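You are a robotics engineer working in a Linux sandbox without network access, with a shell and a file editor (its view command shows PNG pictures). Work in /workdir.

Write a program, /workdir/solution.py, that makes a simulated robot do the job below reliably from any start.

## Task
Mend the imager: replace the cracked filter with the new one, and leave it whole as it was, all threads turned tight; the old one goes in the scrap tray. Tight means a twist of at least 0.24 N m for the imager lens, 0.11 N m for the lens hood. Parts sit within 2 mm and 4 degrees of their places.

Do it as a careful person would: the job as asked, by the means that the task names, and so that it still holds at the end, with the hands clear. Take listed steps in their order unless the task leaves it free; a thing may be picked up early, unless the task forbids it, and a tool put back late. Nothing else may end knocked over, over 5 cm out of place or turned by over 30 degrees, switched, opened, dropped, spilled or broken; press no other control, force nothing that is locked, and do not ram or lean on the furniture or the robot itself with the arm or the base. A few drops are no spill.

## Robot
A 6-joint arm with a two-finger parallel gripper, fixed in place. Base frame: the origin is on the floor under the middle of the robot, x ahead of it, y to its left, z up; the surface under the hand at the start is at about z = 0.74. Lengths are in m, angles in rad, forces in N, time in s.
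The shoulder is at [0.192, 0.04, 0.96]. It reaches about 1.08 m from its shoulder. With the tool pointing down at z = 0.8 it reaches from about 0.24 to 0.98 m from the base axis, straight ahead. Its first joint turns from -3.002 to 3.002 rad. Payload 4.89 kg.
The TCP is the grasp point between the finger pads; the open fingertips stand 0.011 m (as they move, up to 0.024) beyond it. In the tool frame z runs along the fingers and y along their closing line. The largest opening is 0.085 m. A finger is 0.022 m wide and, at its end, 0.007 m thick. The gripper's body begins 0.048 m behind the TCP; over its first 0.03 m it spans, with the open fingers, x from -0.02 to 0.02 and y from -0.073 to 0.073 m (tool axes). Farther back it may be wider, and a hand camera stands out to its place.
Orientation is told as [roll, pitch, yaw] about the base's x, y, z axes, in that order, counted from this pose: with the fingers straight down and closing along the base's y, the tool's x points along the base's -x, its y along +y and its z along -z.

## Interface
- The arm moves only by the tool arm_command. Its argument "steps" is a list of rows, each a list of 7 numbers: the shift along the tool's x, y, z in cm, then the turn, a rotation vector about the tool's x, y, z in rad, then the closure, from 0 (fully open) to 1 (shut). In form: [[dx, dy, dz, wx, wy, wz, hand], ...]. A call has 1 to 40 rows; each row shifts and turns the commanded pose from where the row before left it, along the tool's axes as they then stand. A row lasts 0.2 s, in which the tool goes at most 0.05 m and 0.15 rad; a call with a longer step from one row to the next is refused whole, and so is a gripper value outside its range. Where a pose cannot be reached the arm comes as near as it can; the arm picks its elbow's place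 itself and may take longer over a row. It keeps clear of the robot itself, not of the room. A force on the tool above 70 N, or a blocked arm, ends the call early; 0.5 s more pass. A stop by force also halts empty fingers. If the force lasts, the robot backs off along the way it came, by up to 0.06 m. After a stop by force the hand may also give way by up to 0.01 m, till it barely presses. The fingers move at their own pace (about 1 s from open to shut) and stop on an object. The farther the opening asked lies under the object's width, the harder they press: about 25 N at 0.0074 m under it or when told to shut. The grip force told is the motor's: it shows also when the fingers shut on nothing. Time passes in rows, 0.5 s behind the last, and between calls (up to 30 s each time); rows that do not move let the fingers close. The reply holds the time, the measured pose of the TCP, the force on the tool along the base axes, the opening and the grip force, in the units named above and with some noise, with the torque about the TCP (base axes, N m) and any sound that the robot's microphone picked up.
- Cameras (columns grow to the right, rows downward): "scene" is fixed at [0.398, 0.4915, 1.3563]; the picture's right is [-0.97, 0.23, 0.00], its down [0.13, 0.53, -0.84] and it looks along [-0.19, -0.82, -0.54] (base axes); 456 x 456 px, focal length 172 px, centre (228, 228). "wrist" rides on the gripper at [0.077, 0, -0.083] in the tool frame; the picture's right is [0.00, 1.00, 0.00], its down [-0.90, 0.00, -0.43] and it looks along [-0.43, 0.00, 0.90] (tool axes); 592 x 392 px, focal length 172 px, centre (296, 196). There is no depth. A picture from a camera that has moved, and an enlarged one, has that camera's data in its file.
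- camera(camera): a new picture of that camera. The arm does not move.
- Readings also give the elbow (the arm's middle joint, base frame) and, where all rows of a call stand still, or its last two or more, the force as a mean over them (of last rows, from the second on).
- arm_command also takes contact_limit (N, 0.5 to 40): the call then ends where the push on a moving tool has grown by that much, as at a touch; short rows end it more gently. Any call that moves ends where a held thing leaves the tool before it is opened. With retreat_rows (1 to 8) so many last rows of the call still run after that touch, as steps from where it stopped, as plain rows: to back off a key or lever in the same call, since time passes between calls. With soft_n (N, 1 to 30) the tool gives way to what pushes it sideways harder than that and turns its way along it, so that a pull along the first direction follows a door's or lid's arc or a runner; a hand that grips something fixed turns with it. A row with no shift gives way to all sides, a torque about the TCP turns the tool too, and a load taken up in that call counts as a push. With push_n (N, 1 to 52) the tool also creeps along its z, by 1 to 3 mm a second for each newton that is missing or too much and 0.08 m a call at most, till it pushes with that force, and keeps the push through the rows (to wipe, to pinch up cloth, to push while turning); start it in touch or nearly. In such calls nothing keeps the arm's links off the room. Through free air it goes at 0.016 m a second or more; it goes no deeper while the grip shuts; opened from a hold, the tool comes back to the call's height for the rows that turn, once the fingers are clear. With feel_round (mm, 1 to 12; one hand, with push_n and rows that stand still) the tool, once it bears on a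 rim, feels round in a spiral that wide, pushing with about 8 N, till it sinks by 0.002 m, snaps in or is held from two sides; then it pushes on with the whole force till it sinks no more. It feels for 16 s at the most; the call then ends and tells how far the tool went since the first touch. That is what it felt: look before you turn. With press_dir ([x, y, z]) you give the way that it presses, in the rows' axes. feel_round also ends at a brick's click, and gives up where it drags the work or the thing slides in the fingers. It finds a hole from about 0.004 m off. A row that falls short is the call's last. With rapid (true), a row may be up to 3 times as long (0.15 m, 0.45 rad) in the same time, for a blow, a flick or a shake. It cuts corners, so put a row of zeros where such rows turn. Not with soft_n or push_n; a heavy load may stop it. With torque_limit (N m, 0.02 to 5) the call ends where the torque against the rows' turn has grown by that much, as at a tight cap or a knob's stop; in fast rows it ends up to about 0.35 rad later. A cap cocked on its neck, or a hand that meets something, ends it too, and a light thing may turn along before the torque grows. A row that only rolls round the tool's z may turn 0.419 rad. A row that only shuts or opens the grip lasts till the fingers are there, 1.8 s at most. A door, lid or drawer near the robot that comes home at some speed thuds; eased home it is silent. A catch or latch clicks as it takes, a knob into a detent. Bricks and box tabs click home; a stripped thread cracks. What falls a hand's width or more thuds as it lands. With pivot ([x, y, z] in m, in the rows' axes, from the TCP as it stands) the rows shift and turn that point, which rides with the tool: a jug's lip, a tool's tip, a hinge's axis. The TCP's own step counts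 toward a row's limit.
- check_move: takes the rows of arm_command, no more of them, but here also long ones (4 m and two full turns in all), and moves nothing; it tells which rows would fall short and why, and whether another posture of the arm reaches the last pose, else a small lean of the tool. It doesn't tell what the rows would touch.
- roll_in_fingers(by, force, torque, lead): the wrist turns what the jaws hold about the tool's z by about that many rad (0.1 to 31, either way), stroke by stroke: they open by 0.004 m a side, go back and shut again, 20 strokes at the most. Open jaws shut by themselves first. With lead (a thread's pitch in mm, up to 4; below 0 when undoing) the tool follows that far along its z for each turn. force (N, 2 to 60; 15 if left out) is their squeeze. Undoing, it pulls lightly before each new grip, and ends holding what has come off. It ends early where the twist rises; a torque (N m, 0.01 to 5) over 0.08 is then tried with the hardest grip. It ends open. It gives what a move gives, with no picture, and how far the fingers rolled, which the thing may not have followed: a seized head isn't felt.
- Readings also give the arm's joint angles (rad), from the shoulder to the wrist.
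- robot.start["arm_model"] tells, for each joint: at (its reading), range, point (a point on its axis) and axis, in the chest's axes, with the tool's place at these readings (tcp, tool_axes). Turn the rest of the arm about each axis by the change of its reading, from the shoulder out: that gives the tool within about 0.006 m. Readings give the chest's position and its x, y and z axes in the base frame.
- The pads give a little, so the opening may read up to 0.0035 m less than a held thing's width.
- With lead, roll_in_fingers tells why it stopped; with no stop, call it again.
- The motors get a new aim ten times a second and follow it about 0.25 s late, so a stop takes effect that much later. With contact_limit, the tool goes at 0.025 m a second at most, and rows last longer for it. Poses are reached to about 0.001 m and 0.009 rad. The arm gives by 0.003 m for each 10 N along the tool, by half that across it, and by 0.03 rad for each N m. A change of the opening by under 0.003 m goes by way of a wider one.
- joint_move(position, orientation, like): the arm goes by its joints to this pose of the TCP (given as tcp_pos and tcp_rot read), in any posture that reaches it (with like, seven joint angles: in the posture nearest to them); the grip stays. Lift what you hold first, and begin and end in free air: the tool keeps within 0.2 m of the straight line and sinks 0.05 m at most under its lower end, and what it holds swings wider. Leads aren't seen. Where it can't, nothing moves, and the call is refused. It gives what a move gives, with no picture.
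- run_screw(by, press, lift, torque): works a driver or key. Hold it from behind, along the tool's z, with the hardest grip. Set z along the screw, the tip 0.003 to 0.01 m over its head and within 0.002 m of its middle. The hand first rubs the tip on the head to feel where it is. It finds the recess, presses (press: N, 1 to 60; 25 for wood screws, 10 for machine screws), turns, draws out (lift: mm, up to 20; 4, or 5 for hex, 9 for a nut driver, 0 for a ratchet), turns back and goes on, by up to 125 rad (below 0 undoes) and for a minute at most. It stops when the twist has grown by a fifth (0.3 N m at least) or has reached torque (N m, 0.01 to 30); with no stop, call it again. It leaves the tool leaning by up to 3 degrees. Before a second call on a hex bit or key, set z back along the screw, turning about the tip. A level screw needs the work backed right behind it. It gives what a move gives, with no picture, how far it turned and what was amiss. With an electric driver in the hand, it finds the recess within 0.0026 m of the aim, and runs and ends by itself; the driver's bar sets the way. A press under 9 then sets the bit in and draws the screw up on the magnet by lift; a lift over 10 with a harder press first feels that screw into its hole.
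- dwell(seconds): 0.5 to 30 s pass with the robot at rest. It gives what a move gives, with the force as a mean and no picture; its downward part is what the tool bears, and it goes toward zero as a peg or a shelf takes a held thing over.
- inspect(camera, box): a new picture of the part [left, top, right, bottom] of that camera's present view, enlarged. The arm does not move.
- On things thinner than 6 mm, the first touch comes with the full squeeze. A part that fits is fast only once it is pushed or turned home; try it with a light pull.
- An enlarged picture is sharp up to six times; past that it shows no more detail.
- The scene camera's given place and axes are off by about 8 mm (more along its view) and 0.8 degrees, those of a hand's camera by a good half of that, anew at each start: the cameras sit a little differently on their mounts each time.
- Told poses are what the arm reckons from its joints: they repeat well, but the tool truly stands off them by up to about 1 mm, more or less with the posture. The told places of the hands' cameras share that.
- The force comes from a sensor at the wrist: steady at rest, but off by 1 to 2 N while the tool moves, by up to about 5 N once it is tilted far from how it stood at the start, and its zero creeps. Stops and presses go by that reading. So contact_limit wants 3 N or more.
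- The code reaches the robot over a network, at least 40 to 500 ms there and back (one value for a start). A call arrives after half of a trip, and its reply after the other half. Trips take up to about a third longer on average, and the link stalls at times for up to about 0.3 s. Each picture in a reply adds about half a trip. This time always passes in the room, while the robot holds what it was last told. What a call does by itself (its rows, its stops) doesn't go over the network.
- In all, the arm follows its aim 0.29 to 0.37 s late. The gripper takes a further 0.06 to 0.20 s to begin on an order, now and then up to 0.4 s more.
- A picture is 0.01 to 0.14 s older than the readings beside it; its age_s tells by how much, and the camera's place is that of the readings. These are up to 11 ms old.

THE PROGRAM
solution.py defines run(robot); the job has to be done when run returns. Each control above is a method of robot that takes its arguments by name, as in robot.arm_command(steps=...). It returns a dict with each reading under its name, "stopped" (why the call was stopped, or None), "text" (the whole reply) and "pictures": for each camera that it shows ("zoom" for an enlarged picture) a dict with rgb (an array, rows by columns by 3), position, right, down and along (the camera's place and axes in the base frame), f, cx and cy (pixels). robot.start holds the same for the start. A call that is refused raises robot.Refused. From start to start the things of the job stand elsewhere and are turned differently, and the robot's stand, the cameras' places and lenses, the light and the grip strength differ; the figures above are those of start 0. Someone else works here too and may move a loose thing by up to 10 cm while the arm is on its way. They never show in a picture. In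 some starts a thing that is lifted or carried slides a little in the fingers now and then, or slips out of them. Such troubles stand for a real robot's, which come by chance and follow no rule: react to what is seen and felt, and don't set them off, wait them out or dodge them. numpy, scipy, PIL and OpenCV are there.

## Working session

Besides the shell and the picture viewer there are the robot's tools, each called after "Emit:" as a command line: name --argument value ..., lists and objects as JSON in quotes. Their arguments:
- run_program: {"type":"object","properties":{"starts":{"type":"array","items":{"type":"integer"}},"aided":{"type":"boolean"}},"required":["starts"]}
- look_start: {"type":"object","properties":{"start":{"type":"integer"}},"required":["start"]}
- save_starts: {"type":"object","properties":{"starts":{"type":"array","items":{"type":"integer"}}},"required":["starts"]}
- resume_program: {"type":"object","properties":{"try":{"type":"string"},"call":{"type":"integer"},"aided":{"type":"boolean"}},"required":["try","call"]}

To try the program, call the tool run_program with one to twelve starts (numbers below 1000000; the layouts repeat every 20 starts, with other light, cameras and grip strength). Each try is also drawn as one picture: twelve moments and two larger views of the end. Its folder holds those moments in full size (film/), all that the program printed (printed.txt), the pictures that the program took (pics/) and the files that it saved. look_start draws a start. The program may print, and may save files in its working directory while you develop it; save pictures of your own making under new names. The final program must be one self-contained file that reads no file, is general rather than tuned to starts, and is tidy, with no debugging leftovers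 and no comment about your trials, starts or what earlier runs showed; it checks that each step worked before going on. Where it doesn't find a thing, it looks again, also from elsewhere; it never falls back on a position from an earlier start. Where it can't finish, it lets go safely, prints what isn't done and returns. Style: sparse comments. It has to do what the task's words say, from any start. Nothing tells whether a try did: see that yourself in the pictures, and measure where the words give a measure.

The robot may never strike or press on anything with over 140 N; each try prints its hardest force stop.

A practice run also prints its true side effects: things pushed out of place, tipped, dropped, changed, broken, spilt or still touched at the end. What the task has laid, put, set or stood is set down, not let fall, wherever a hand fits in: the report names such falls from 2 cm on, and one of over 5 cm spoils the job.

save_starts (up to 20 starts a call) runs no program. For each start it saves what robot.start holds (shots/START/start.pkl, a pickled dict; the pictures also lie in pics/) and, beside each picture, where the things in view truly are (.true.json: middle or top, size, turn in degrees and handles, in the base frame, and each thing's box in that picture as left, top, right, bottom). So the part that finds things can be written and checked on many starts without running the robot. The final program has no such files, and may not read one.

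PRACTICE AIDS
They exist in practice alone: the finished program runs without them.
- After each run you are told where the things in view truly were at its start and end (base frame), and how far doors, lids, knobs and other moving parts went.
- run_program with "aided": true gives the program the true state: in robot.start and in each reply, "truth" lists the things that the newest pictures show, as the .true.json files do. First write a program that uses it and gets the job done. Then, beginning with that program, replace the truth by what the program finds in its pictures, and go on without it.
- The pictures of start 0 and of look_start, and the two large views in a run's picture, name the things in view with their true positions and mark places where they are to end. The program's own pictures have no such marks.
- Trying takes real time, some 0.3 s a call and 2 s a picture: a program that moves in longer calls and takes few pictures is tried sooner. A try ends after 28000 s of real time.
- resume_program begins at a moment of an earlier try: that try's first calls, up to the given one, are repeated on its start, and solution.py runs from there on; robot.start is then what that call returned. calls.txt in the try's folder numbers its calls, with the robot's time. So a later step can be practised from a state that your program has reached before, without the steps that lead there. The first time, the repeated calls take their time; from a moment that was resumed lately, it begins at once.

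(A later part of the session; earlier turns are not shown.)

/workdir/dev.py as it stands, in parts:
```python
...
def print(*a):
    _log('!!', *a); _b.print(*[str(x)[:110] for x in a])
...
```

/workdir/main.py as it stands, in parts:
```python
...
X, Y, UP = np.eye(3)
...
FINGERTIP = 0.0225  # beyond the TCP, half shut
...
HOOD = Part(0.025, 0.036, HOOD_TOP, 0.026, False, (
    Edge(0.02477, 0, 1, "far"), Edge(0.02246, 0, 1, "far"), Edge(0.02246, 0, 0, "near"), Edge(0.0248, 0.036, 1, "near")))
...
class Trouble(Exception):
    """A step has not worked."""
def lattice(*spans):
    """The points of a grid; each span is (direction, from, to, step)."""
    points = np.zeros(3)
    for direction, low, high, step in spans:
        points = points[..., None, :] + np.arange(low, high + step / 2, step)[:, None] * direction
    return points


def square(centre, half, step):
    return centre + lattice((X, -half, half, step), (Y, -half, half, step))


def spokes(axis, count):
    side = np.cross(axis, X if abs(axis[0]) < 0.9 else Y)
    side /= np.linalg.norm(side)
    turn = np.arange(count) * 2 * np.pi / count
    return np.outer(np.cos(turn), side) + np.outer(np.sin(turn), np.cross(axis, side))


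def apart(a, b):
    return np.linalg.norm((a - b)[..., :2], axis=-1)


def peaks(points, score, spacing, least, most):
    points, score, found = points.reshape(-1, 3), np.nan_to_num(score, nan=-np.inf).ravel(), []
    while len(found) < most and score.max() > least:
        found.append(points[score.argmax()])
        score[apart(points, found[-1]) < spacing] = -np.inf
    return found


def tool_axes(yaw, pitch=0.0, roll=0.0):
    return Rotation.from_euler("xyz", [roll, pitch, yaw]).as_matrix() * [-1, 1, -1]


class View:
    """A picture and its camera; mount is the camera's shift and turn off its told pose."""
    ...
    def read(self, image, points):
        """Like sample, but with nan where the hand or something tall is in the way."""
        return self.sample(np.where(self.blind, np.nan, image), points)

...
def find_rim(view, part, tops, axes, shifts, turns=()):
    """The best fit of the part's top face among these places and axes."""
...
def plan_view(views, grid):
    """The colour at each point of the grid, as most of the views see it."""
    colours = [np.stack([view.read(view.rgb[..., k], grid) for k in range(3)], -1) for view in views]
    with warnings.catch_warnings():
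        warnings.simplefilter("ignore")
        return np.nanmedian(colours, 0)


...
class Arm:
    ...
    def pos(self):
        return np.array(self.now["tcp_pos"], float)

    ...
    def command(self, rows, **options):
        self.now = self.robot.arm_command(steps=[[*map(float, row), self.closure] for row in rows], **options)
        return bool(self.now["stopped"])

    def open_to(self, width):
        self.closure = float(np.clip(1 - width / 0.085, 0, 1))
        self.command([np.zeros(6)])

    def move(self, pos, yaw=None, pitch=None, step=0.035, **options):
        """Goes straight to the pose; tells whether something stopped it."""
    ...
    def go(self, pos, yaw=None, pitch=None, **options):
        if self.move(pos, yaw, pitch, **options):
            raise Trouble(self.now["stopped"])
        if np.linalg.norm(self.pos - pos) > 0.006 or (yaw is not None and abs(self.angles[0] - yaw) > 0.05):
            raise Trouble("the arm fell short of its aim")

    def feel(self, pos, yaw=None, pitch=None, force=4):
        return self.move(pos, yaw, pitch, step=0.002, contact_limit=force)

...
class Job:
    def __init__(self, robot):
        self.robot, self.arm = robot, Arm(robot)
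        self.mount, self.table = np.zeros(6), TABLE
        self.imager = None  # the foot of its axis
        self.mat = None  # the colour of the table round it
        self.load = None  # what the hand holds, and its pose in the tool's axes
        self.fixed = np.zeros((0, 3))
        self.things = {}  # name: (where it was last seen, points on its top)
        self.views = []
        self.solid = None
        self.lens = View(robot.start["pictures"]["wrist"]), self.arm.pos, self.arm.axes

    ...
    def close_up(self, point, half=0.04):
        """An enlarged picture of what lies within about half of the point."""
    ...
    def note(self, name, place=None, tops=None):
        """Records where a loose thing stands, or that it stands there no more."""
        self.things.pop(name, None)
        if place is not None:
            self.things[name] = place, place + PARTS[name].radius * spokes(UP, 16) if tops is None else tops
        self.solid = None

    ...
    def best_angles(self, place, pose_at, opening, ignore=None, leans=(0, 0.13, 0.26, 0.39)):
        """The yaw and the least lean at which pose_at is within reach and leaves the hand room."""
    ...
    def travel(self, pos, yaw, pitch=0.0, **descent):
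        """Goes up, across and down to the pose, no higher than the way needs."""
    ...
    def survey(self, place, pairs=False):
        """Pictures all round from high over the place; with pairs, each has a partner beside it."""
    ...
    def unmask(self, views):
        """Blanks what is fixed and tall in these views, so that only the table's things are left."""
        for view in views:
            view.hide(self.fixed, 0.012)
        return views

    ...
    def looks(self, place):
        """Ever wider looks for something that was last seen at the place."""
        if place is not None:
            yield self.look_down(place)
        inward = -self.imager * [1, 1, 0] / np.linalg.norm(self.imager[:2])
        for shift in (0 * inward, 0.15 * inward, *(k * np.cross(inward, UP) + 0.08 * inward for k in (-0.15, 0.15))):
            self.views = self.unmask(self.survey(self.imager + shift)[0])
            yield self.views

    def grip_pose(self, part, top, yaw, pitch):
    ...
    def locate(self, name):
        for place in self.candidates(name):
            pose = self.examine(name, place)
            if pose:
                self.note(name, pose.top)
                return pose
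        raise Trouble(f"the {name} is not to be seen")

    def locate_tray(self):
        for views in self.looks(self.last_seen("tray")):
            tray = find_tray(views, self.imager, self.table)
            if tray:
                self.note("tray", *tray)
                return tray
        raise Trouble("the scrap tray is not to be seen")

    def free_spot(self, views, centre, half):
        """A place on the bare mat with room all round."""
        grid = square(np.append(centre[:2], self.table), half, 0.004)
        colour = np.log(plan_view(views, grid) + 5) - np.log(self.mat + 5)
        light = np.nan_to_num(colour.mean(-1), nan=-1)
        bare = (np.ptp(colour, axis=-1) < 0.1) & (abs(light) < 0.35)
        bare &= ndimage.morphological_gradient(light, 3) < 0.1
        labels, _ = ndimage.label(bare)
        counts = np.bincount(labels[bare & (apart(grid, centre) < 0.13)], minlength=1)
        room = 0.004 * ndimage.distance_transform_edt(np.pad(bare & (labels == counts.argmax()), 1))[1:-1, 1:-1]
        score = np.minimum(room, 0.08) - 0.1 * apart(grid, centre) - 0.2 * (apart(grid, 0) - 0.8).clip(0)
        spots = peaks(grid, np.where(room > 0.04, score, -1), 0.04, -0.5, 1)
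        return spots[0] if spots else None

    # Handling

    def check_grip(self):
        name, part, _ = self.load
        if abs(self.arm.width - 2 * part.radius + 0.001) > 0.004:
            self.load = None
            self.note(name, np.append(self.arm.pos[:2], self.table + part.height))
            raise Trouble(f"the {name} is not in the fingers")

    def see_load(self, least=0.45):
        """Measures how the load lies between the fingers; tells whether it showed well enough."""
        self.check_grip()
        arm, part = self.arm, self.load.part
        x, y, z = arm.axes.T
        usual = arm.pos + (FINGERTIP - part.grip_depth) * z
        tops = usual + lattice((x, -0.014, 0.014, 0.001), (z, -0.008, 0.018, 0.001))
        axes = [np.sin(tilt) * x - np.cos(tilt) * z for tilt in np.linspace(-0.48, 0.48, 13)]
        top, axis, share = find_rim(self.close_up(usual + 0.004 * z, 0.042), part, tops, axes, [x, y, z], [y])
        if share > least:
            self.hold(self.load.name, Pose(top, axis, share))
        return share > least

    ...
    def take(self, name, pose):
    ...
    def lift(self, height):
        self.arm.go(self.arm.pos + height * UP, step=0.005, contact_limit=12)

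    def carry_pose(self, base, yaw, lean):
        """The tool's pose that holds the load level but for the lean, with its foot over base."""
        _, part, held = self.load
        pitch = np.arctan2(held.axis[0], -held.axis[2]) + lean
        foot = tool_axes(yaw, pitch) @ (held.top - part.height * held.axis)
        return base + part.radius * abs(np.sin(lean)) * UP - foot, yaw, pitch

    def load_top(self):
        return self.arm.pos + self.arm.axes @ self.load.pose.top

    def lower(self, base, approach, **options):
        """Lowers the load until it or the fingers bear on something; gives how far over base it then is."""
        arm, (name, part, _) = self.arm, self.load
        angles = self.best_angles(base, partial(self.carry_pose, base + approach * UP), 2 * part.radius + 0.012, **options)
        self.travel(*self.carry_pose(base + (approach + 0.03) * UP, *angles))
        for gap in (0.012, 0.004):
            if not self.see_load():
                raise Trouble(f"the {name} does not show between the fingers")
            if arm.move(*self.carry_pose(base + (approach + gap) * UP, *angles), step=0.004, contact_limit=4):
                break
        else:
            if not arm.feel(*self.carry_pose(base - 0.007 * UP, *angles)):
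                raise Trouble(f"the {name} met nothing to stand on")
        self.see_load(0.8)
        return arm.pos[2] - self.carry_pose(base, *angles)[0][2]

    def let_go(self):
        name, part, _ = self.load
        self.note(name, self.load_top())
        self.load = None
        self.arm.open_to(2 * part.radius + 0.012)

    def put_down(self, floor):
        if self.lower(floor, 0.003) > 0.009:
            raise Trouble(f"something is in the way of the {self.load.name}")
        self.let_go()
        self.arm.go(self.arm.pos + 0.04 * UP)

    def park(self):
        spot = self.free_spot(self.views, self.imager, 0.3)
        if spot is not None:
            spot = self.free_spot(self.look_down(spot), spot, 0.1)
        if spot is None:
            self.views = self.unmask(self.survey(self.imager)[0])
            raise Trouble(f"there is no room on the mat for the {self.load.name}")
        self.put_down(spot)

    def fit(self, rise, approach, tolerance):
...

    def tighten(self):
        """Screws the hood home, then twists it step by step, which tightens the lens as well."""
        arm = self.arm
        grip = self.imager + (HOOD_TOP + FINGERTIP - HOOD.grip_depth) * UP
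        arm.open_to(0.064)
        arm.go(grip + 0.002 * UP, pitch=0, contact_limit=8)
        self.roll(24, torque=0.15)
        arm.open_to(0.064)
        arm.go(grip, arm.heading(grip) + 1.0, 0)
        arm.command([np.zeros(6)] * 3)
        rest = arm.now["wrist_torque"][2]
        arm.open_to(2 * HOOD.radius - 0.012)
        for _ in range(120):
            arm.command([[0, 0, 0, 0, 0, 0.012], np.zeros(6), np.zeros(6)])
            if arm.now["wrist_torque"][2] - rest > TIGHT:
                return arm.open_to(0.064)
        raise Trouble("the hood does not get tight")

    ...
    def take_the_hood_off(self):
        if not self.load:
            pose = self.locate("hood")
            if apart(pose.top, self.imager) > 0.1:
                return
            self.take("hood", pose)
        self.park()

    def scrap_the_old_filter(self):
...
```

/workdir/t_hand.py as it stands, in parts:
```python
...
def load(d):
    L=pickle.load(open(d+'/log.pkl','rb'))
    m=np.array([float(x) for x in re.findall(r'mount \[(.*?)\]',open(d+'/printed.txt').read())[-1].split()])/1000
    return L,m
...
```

View /workdir/runs/018_start77/film.png

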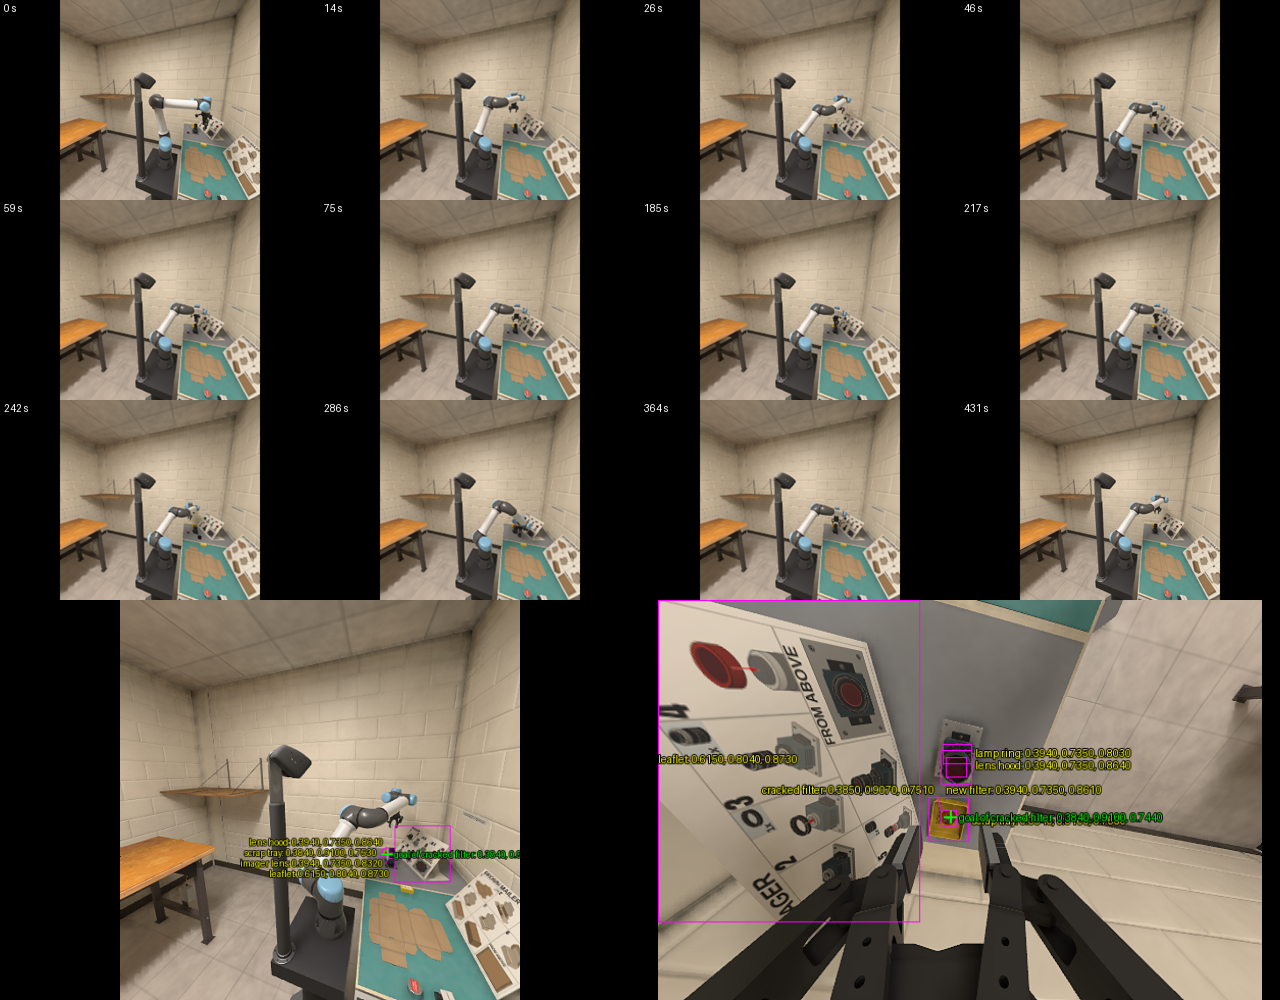

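```bash
cd /workdir && cat > show.py <<'E'
import pickle,numpy as np,cv2,sys
ims=[]
for a in sys.argv[1:]:
    d,ns=a.split(':'); L=pickle.load(open(f'runs/{d}/log.pkl','rb')); ns=[int(x) for x in ns.split(',')]
    for p in L:
        if p['n'] in ns:
            im=np.asarray(p['rgb']).astype(np.float32); im=(255*(im/255)**0.7).astype(np.uint8)
            im=cv2.resize(im,(444,294),interpolation=cv2.INTER_AREA); cv2.putText(im,d.split('start')[1]+':'+str(p['n']),(5,20),0,0.6,(0,255,0),2); ims.append(im)
while len(ims)%3: ims.append(ims[0]*0)
cv2.imwrite('v/a.png',np.vstack([np.hstack(ims[i:i+3]) for i in range(0,len(ims),3)])[...,::-1])
E
sed -n '/map_the/,/^lower/p' runs/018_start71/log.txt | cut -c1-200; grep -B8 -A12 "10.*2" runs/018_start64/log.txt | grep -E "zoom|see_load hood" | tail -8
```

```text
map_the_bench [0.3939 0.7341 0.7399] [ 4.9097 3.5208 4.4442 4.5628 -2.6106 0.2144] {'old filter': [0.3939, 0.7341, 0.8679]), 'hood': [0.3939, 0.7341, 0.8819]), 'tray': [0.2721, 0.6149, 0.7439]), 'new 
best_angles [0.3939 0.7341 0.8819] [0.077 0. ]
 [63] zoom t=81.1
rim H [0.3939 0.7341 0.8819] [0. 0. 1.] 0.78
 [65] fingers rolled: -16.057
 [66] t=179.2 roll_in_fingers stopped: it has come off its thread and is still held F=[-0.5, -0.2, -1.0] p=[0.3951, 0.7349, 0.8879] w=0.0496
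 [66] fingers rolled: -3.142
free_spot [0.2699 0.7741 0.7399]
best_angles [0.2699 0.7741 0.7399] [3.5382 0. ]
 [71] wrist t=185.4 lens hood [0.185, 0.739, 0.913] tilt 0;
free_spot None
 [74] wrist t=189.3 lens hood [0.393, 0.733, 1.079] tilt 0;
 [76] wrist t=192.6 lens hood [0.393, 0.735, 1.082] tilt 0;
 [78] wrist t=196.2 lens hood [0.394, 0.735, 1.081] tilt 0;
 [80] wrist t=199.5 lens hood [0.393, 0.734, 1.081] tilt 1;
!! Trouble while trying to take the hood off: there is no room on the mat for the hood
free_spot [0.2699 0.7861 0.7399]
best_angles [0.2699 0.7861 0.7399] [-1.4055 0. ]
 [85] wrist t=206.8 lens hood [0.284, 0.697, 0.931] tilt 1;
free_spot [0.2659 0.7661 0.7399]
best_angles [0.2659 0.7661 0.7399] [-0.6615 0. ]
 [88] zoom t=210.7 lens hood [0.266, 0.767, 0.807] tilt 0;
rim H [0.2699 0.7642 0.8214] [-0.0395 0.0309 0.9987] 0.54
see_load hood True [-0.0047 0.0003 -0.0154] 0.0501 0.0491
 [90] zoom t=213.5 lens hood [0.262, 0.769, 0.777] tilt 3;
rim H [0.27 0.7622 0.7898] [ 0.0957 -0.0762 0.9925] 0.58
see_load hood True [-0.01 -0.0005 -0.015 ] -0.0785 0.0491
 [92] t=217.3 arm_command stopped: stopped in row 7: the force on the tool changed by as much as was aske F=[0.0, -0.2, 0.3] p=[0.2594, 0.7726, 0.7618] w=0.0491
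 [93] zoom t=217.3 lens hood [0.259, 0.773, 0.763] tilt 4;
rim H [0.2656 0.7671 0.7776] [ 0.0062 -0.0023 1. ] 0.61
see_load hood False [-0.01 -0.0005 -0.015 ] -0.0785 0.0491
lower 0.0016 [-0.662 -0.075 -0.002]
 [108] zoom t=255.1 new filter [0.444, 0.636, 0.898] tilt 0;
 [110] zoom t=257.3 new filter [0.444, 0.635, 0.882] tilt 0;
 [113] zoom t=261.6 new filter [0.444, 0.635, 0.861] tilt 0;
 [116] zoom t=264.4
 [121] zoom t=274.0
 [127] zoom t=284.4 lens hood [0.444, 0.634, 0.904] tilt 3;
see_load hood True [ 0.0002 -0.0005 0.0099] 0.0322 0.05
 [129] zoom t=286.2 lens hood [0.445, 0.634, 0.899] tilt 3;
```

```bash
cd /workdir && python3 show.py 018_start71:63,71,85,88,90,93 018_start64:127,129,132
```

```text
(no output)
```

View /workdir/v/a.png

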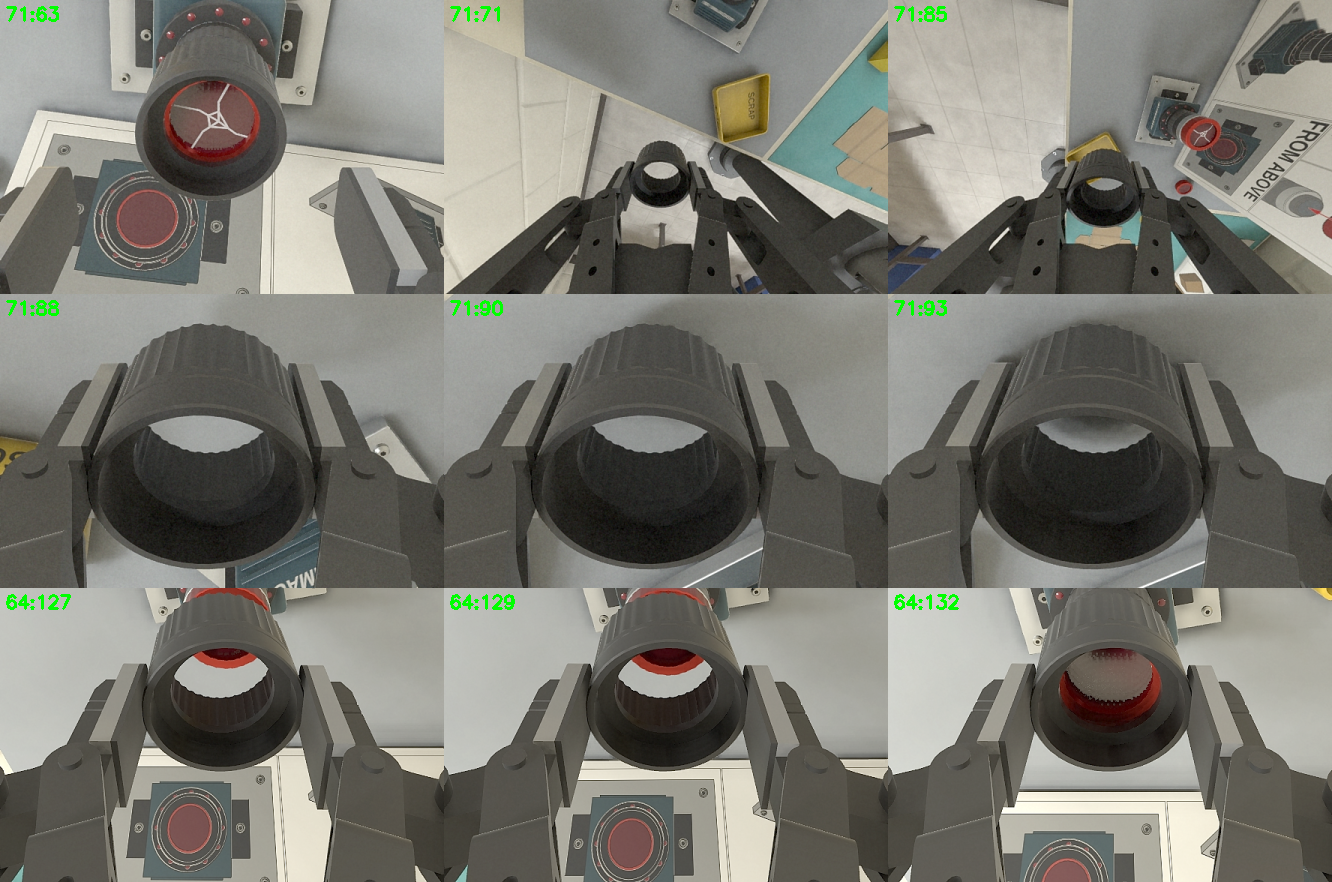

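```bash
cd /workdir && cat > t_a.py <<'E'
import pickle,re,time,numpy as np
from main import *
np.set_printoptions(precision=4,suppress=True,linewidth=200)
def load(d):
    L=pickle.load(open(f'runs/{d}/log.pkl','rb'))
    l=[x for x in open(f'runs/{d}/log.txt') if x.startswith('map_the')][0]
    n=[float(x) for x in re.findall(r'-?\d+\.?\d*(?:e-?\d+)?',l)]
    return {p['n']:p for p in L},np.array(n[:3]),np.array(n[3:9])/1000
if __name__=='__main__':
    P,im,m=load('018_start71')
    for n in (71,74,76,78,80,85):
        print(n,np.nanmedian(plan_view([View(P[n],m)],np.array([0.27,0.774,0.74])+0.02*spokes(UP,20)),0))
    for d,ns in (('018_start71',(88,90,93)),('018_start64',(127,129,132))):
        P,im,m=load(d)
        for n in ns:
            p=P[n]; A=tool_axes(*p['rot'][::-1]); x,y,z=A.T; pos=np.array(p['tcp']); part=HOOD
            usual = pos + (FINGERTIP - part.grip_depth) * z
            tops = usual + lattice((x, -0.016, 0.016, 0.001), (z, -0.022, 0.022, 0.001))
            axes = [np.sin(tilt) * x - np.cos(tilt) * z for tilt in np.linspace(-0.48, 0.48, 13)]
            t=time.time(); r=find_rim(View(p,m), part, tops, axes, [x, y, z], [y])
            print(n,(r.top-pos)@A,r.axis@A,r.share,r.top-0.018*r.axis,[t['centre'] for t in p['truth'] if t['name']=='lens hood'],time.time()-t)
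E
python3 t_a.py
```

```text
71 [105.4586 107.2698 104.3361]
74 [96.5831 98.0261 95.1343]
76 [107.3618 110.3365 106.4509]
78 [96.9947 99.3537 96.4381]
80 [106.3119 108.4376 104.807 ]
85 [111.0256 112.5627 109.338 ]
88 [-0.0006 -0.0005 -0.0191] [-0.0002 -0.     -1.    ] 0.8973214285714286 [0.2662 0.766  0.8071] [[0.266, 0.767, 0.807]] 0.40867137908935547
90 [-0.0007 -0.0003 -0.0192] [-0.001 -0.    -1.   ] 0.9017857142857143 [0.2623 0.7685 0.7765] [[0.262, 0.769, 0.777]] 0.26493191719055176
93 [-0.0008 -0.0004 -0.0188] [-0.0003  0.     -1.    ] 0.8928571428571429 [0.2598 0.7718 0.7627] [[0.259, 0.773, 0.763]] 0.3999183177947998
127 [ 0.0002 -0.0005  0.0099] [ 0.0323 -0.     -0.9995] 0.7297297297297297 [0.4431 0.6341 0.9033] [[0.444, 0.634, 0.904]] 0.4223625659942627
129 [-0.0016 -0.0005  0.0105] [-0.0164 -0.     -0.9999] 0.6875 [0.4449 0.6346 0.8981] [[0.445, 0.634, 0.899]] 0.4238898754119873
132 [-0.0028 -0.0001  0.0113] [-0.0118 -0.     -0.9999] 0.6607142857142857 [0.4458 0.6356 0.8655] [[0.445, 0.635, 0.867]] 0.39714479446411133
```

```bash
cd /workdir && python3 - <<'E'
s=open('main.py').read()
def rep(a,b):
    global s
    assert s.count(a)==1,(s.count(a),a)
    s=s.replace(a,b)
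rep('''lattice((x, -0.014, 0.014, 0.001), (z, -0.008, 0.018, 0.001))''','''lattice((x, -0.016, 0.016, 0.001), (z, -0.024, part.grip_depth - 0.002, 0.001))''')
rep('''self.close_up(usual + 0.004 * z, 0.042)''','''self.close_up(usual, 0.046)''')
rep('''    colours = [np.stack([view.read(view.rgb[..., k], grid) for k in range(3)], -1) for view in views]
''','''    colours = [np.stack([view.read(image, grid) for image in cv2.split(cv2.GaussianBlur(view.rgb, (0, 0), 0.7))], -1)
               for view in views]
''')
a=s.index('    def free_spot('); b=s.index('    # Handling')
s=s[:a]+'''    def free_spot(self):
        """A place on the bare mat with room all round, if possible one not tried before."""
        views, self.views = self.views or self.unmask(self.survey(self.imager)[0]), []
        grid = square(self.imager, 0.3, 0.004)
        colour = np.log(plan_view(views, grid) + 5) - np.log(self.mat + 5)
        light = np.nan_to_num(colour.mean(-1), nan=-1)
        bare = (np.ptp(colour, axis=-1) < 0.1) & (abs(light) < 0.35)
        bare &= ndimage.morphological_gradient(light, 3) < 0.1
        labels, _ = ndimage.label(bare)
        counts = np.bincount(labels[bare & (apart(grid, self.imager) < 0.13)], minlength=1)
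        room = 0.004 * ndimage.distance_transform_edt(np.pad(bare & (labels == counts.argmax()), 1))[1:-1, 1:-1]
        score = np.minimum(room, 0.09) - 0.1 * apart(grid, self.imager) - 0.2 * (apart(grid, 0) - 0.8).clip(0)
        score -= sum(0.02 * (apart(grid, spot) < 0.05) for spot in self.tried)
        spots = peaks(grid, np.where(room > 0.04, score, -1), 0.04, -0.5, 1)
        if not spots:
            raise Trouble("there is no free place on the mat")
        self.tried += spots
        return spots[0]

'''+s[b:]
rep('''        self.views = []
        self.solid = None
''','''        self.views = []  # of the whole table, for choosing a free place
        self.tried = []  # the places chosen so far
        self.solid = None
''')
rep('''            self.views = self.unmask(self.survey(self.imager + shift)[0])
            yield self.views
''','''            yield self.unmask(self.survey(self.imager + shift)[0])
''')
a=s.index('    def load_top('); b=s.index('    def tighten(')
s=s[:a]+'''    def load_top(self):
        return self.arm.pos + self.arm.axes @ self.load.pose.top

    def overhang(self):
        """How far the fingertips reach past the foot of the load."""
        _, part, held = self.load
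        corners = np.array([[-0.011, 0, FINGERTIP], [0.011, 0, FINGERTIP]])
        return max(0.0, ((held.top - corners) @ held.axis).max() - part.height)

    def lower(self, base, approach, **options):
        """Lowers the load until it or the fingers bear on something; gives how far over base they then are."""
        arm, (name, part, _) = self.arm, self.load
        angles = self.best_angles(base, partial(self.carry_pose, base + approach * UP), 2 * part.radius + 0.012, **options)
        self.travel(*self.carry_pose(base + (approach + 0.03) * UP, *angles))
        for gap in (0.012, 0.004):
            if not self.see_load():
                raise Trouble(f"the {name} does not show between the fingers")
            near = base + (approach + gap + self.overhang()) * UP
            if arm.move(*self.carry_pose(near, *angles), step=0.004, contact_limit=4):
                break
        else:
            if not arm.feel(*self.carry_pose(base - 0.007 * UP, *angles)):
                raise Trouble(f"the {name} met nothing to stand on")
        self.see_load(0.8)
        return arm.pos[2] - self.carry_pose(base, *angles)[0][2] - self.overhang()

    def let_go(self):
        name, part, _ = self.load
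        self.note(name, self.load_top())
        self.load = None
        self.arm.open_to(2 * part.radius + 0.012)

    def put_down(self, floor):
        if self.lower(floor, 0.003) > 0.006:
            raise Trouble(f"something is in the way of the {self.load.name}")
        self.let_go()
        self.arm.go(self.arm.pos + 0.04 * UP)

    def park(self):
        self.put_down(self.free_spot())

    def fit(self, rise, approach, tolerance):
        """Slides the load over the lens until it is within tolerance of its seat plus rise, and lets go."""
        name, part, _ = self.load
        top = self.imager + (part.seat + rise) * UP
        if self.lower(top - part.height * UP, approach, leans=[0]) > tolerance:
            self.arm.command([np.zeros(6)] * 3, push_n=10, feel_round=4)
            self.see_load(0.8)
        if self.load_top()[2] > top[2] + tolerance + 0.003:
            self.lift(0.03)
            self.park()
            raise Trouble(f"the {name} did not go on, and is to be gripped anew")
        self.let_go()

'''+s[b:]
rep('''for _ in range(120):
            arm.command([[0, 0, 0, 0, 0, 0.012]''','''for _ in range(150):
            arm.command([[0, 0, 0, 0, 0, 0.009]''')
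rep('''        if not self.load:
            pose = self.locate("hood")
            if apart(pose.top, self.imager) > 0.1:
                return
            self.take("hood", pose)
        self.park()
''','''        spot = self.free_spot()
        if not self.load:
            pose = self.locate("hood")
            if apart(pose.top, self.imager) > 0.1:
                return
            self.take("hood", pose)
        self.put_down(spot)
''')
rep('''        if not self.load:
            self.take("old filter", self.locate("old filter"))
        self.put_down(self.locate_tray()[0])
''','''        floor, _ = self.locate_tray()
        if not self.load:
            self.take("old filter", self.locate("old filter"))
        self.put_down(floor)
''')
open('main.py','w').write(s)
E
cat main.py dev.py > solution.py; python3 -c "import solution"
```

```text
(no output)
```

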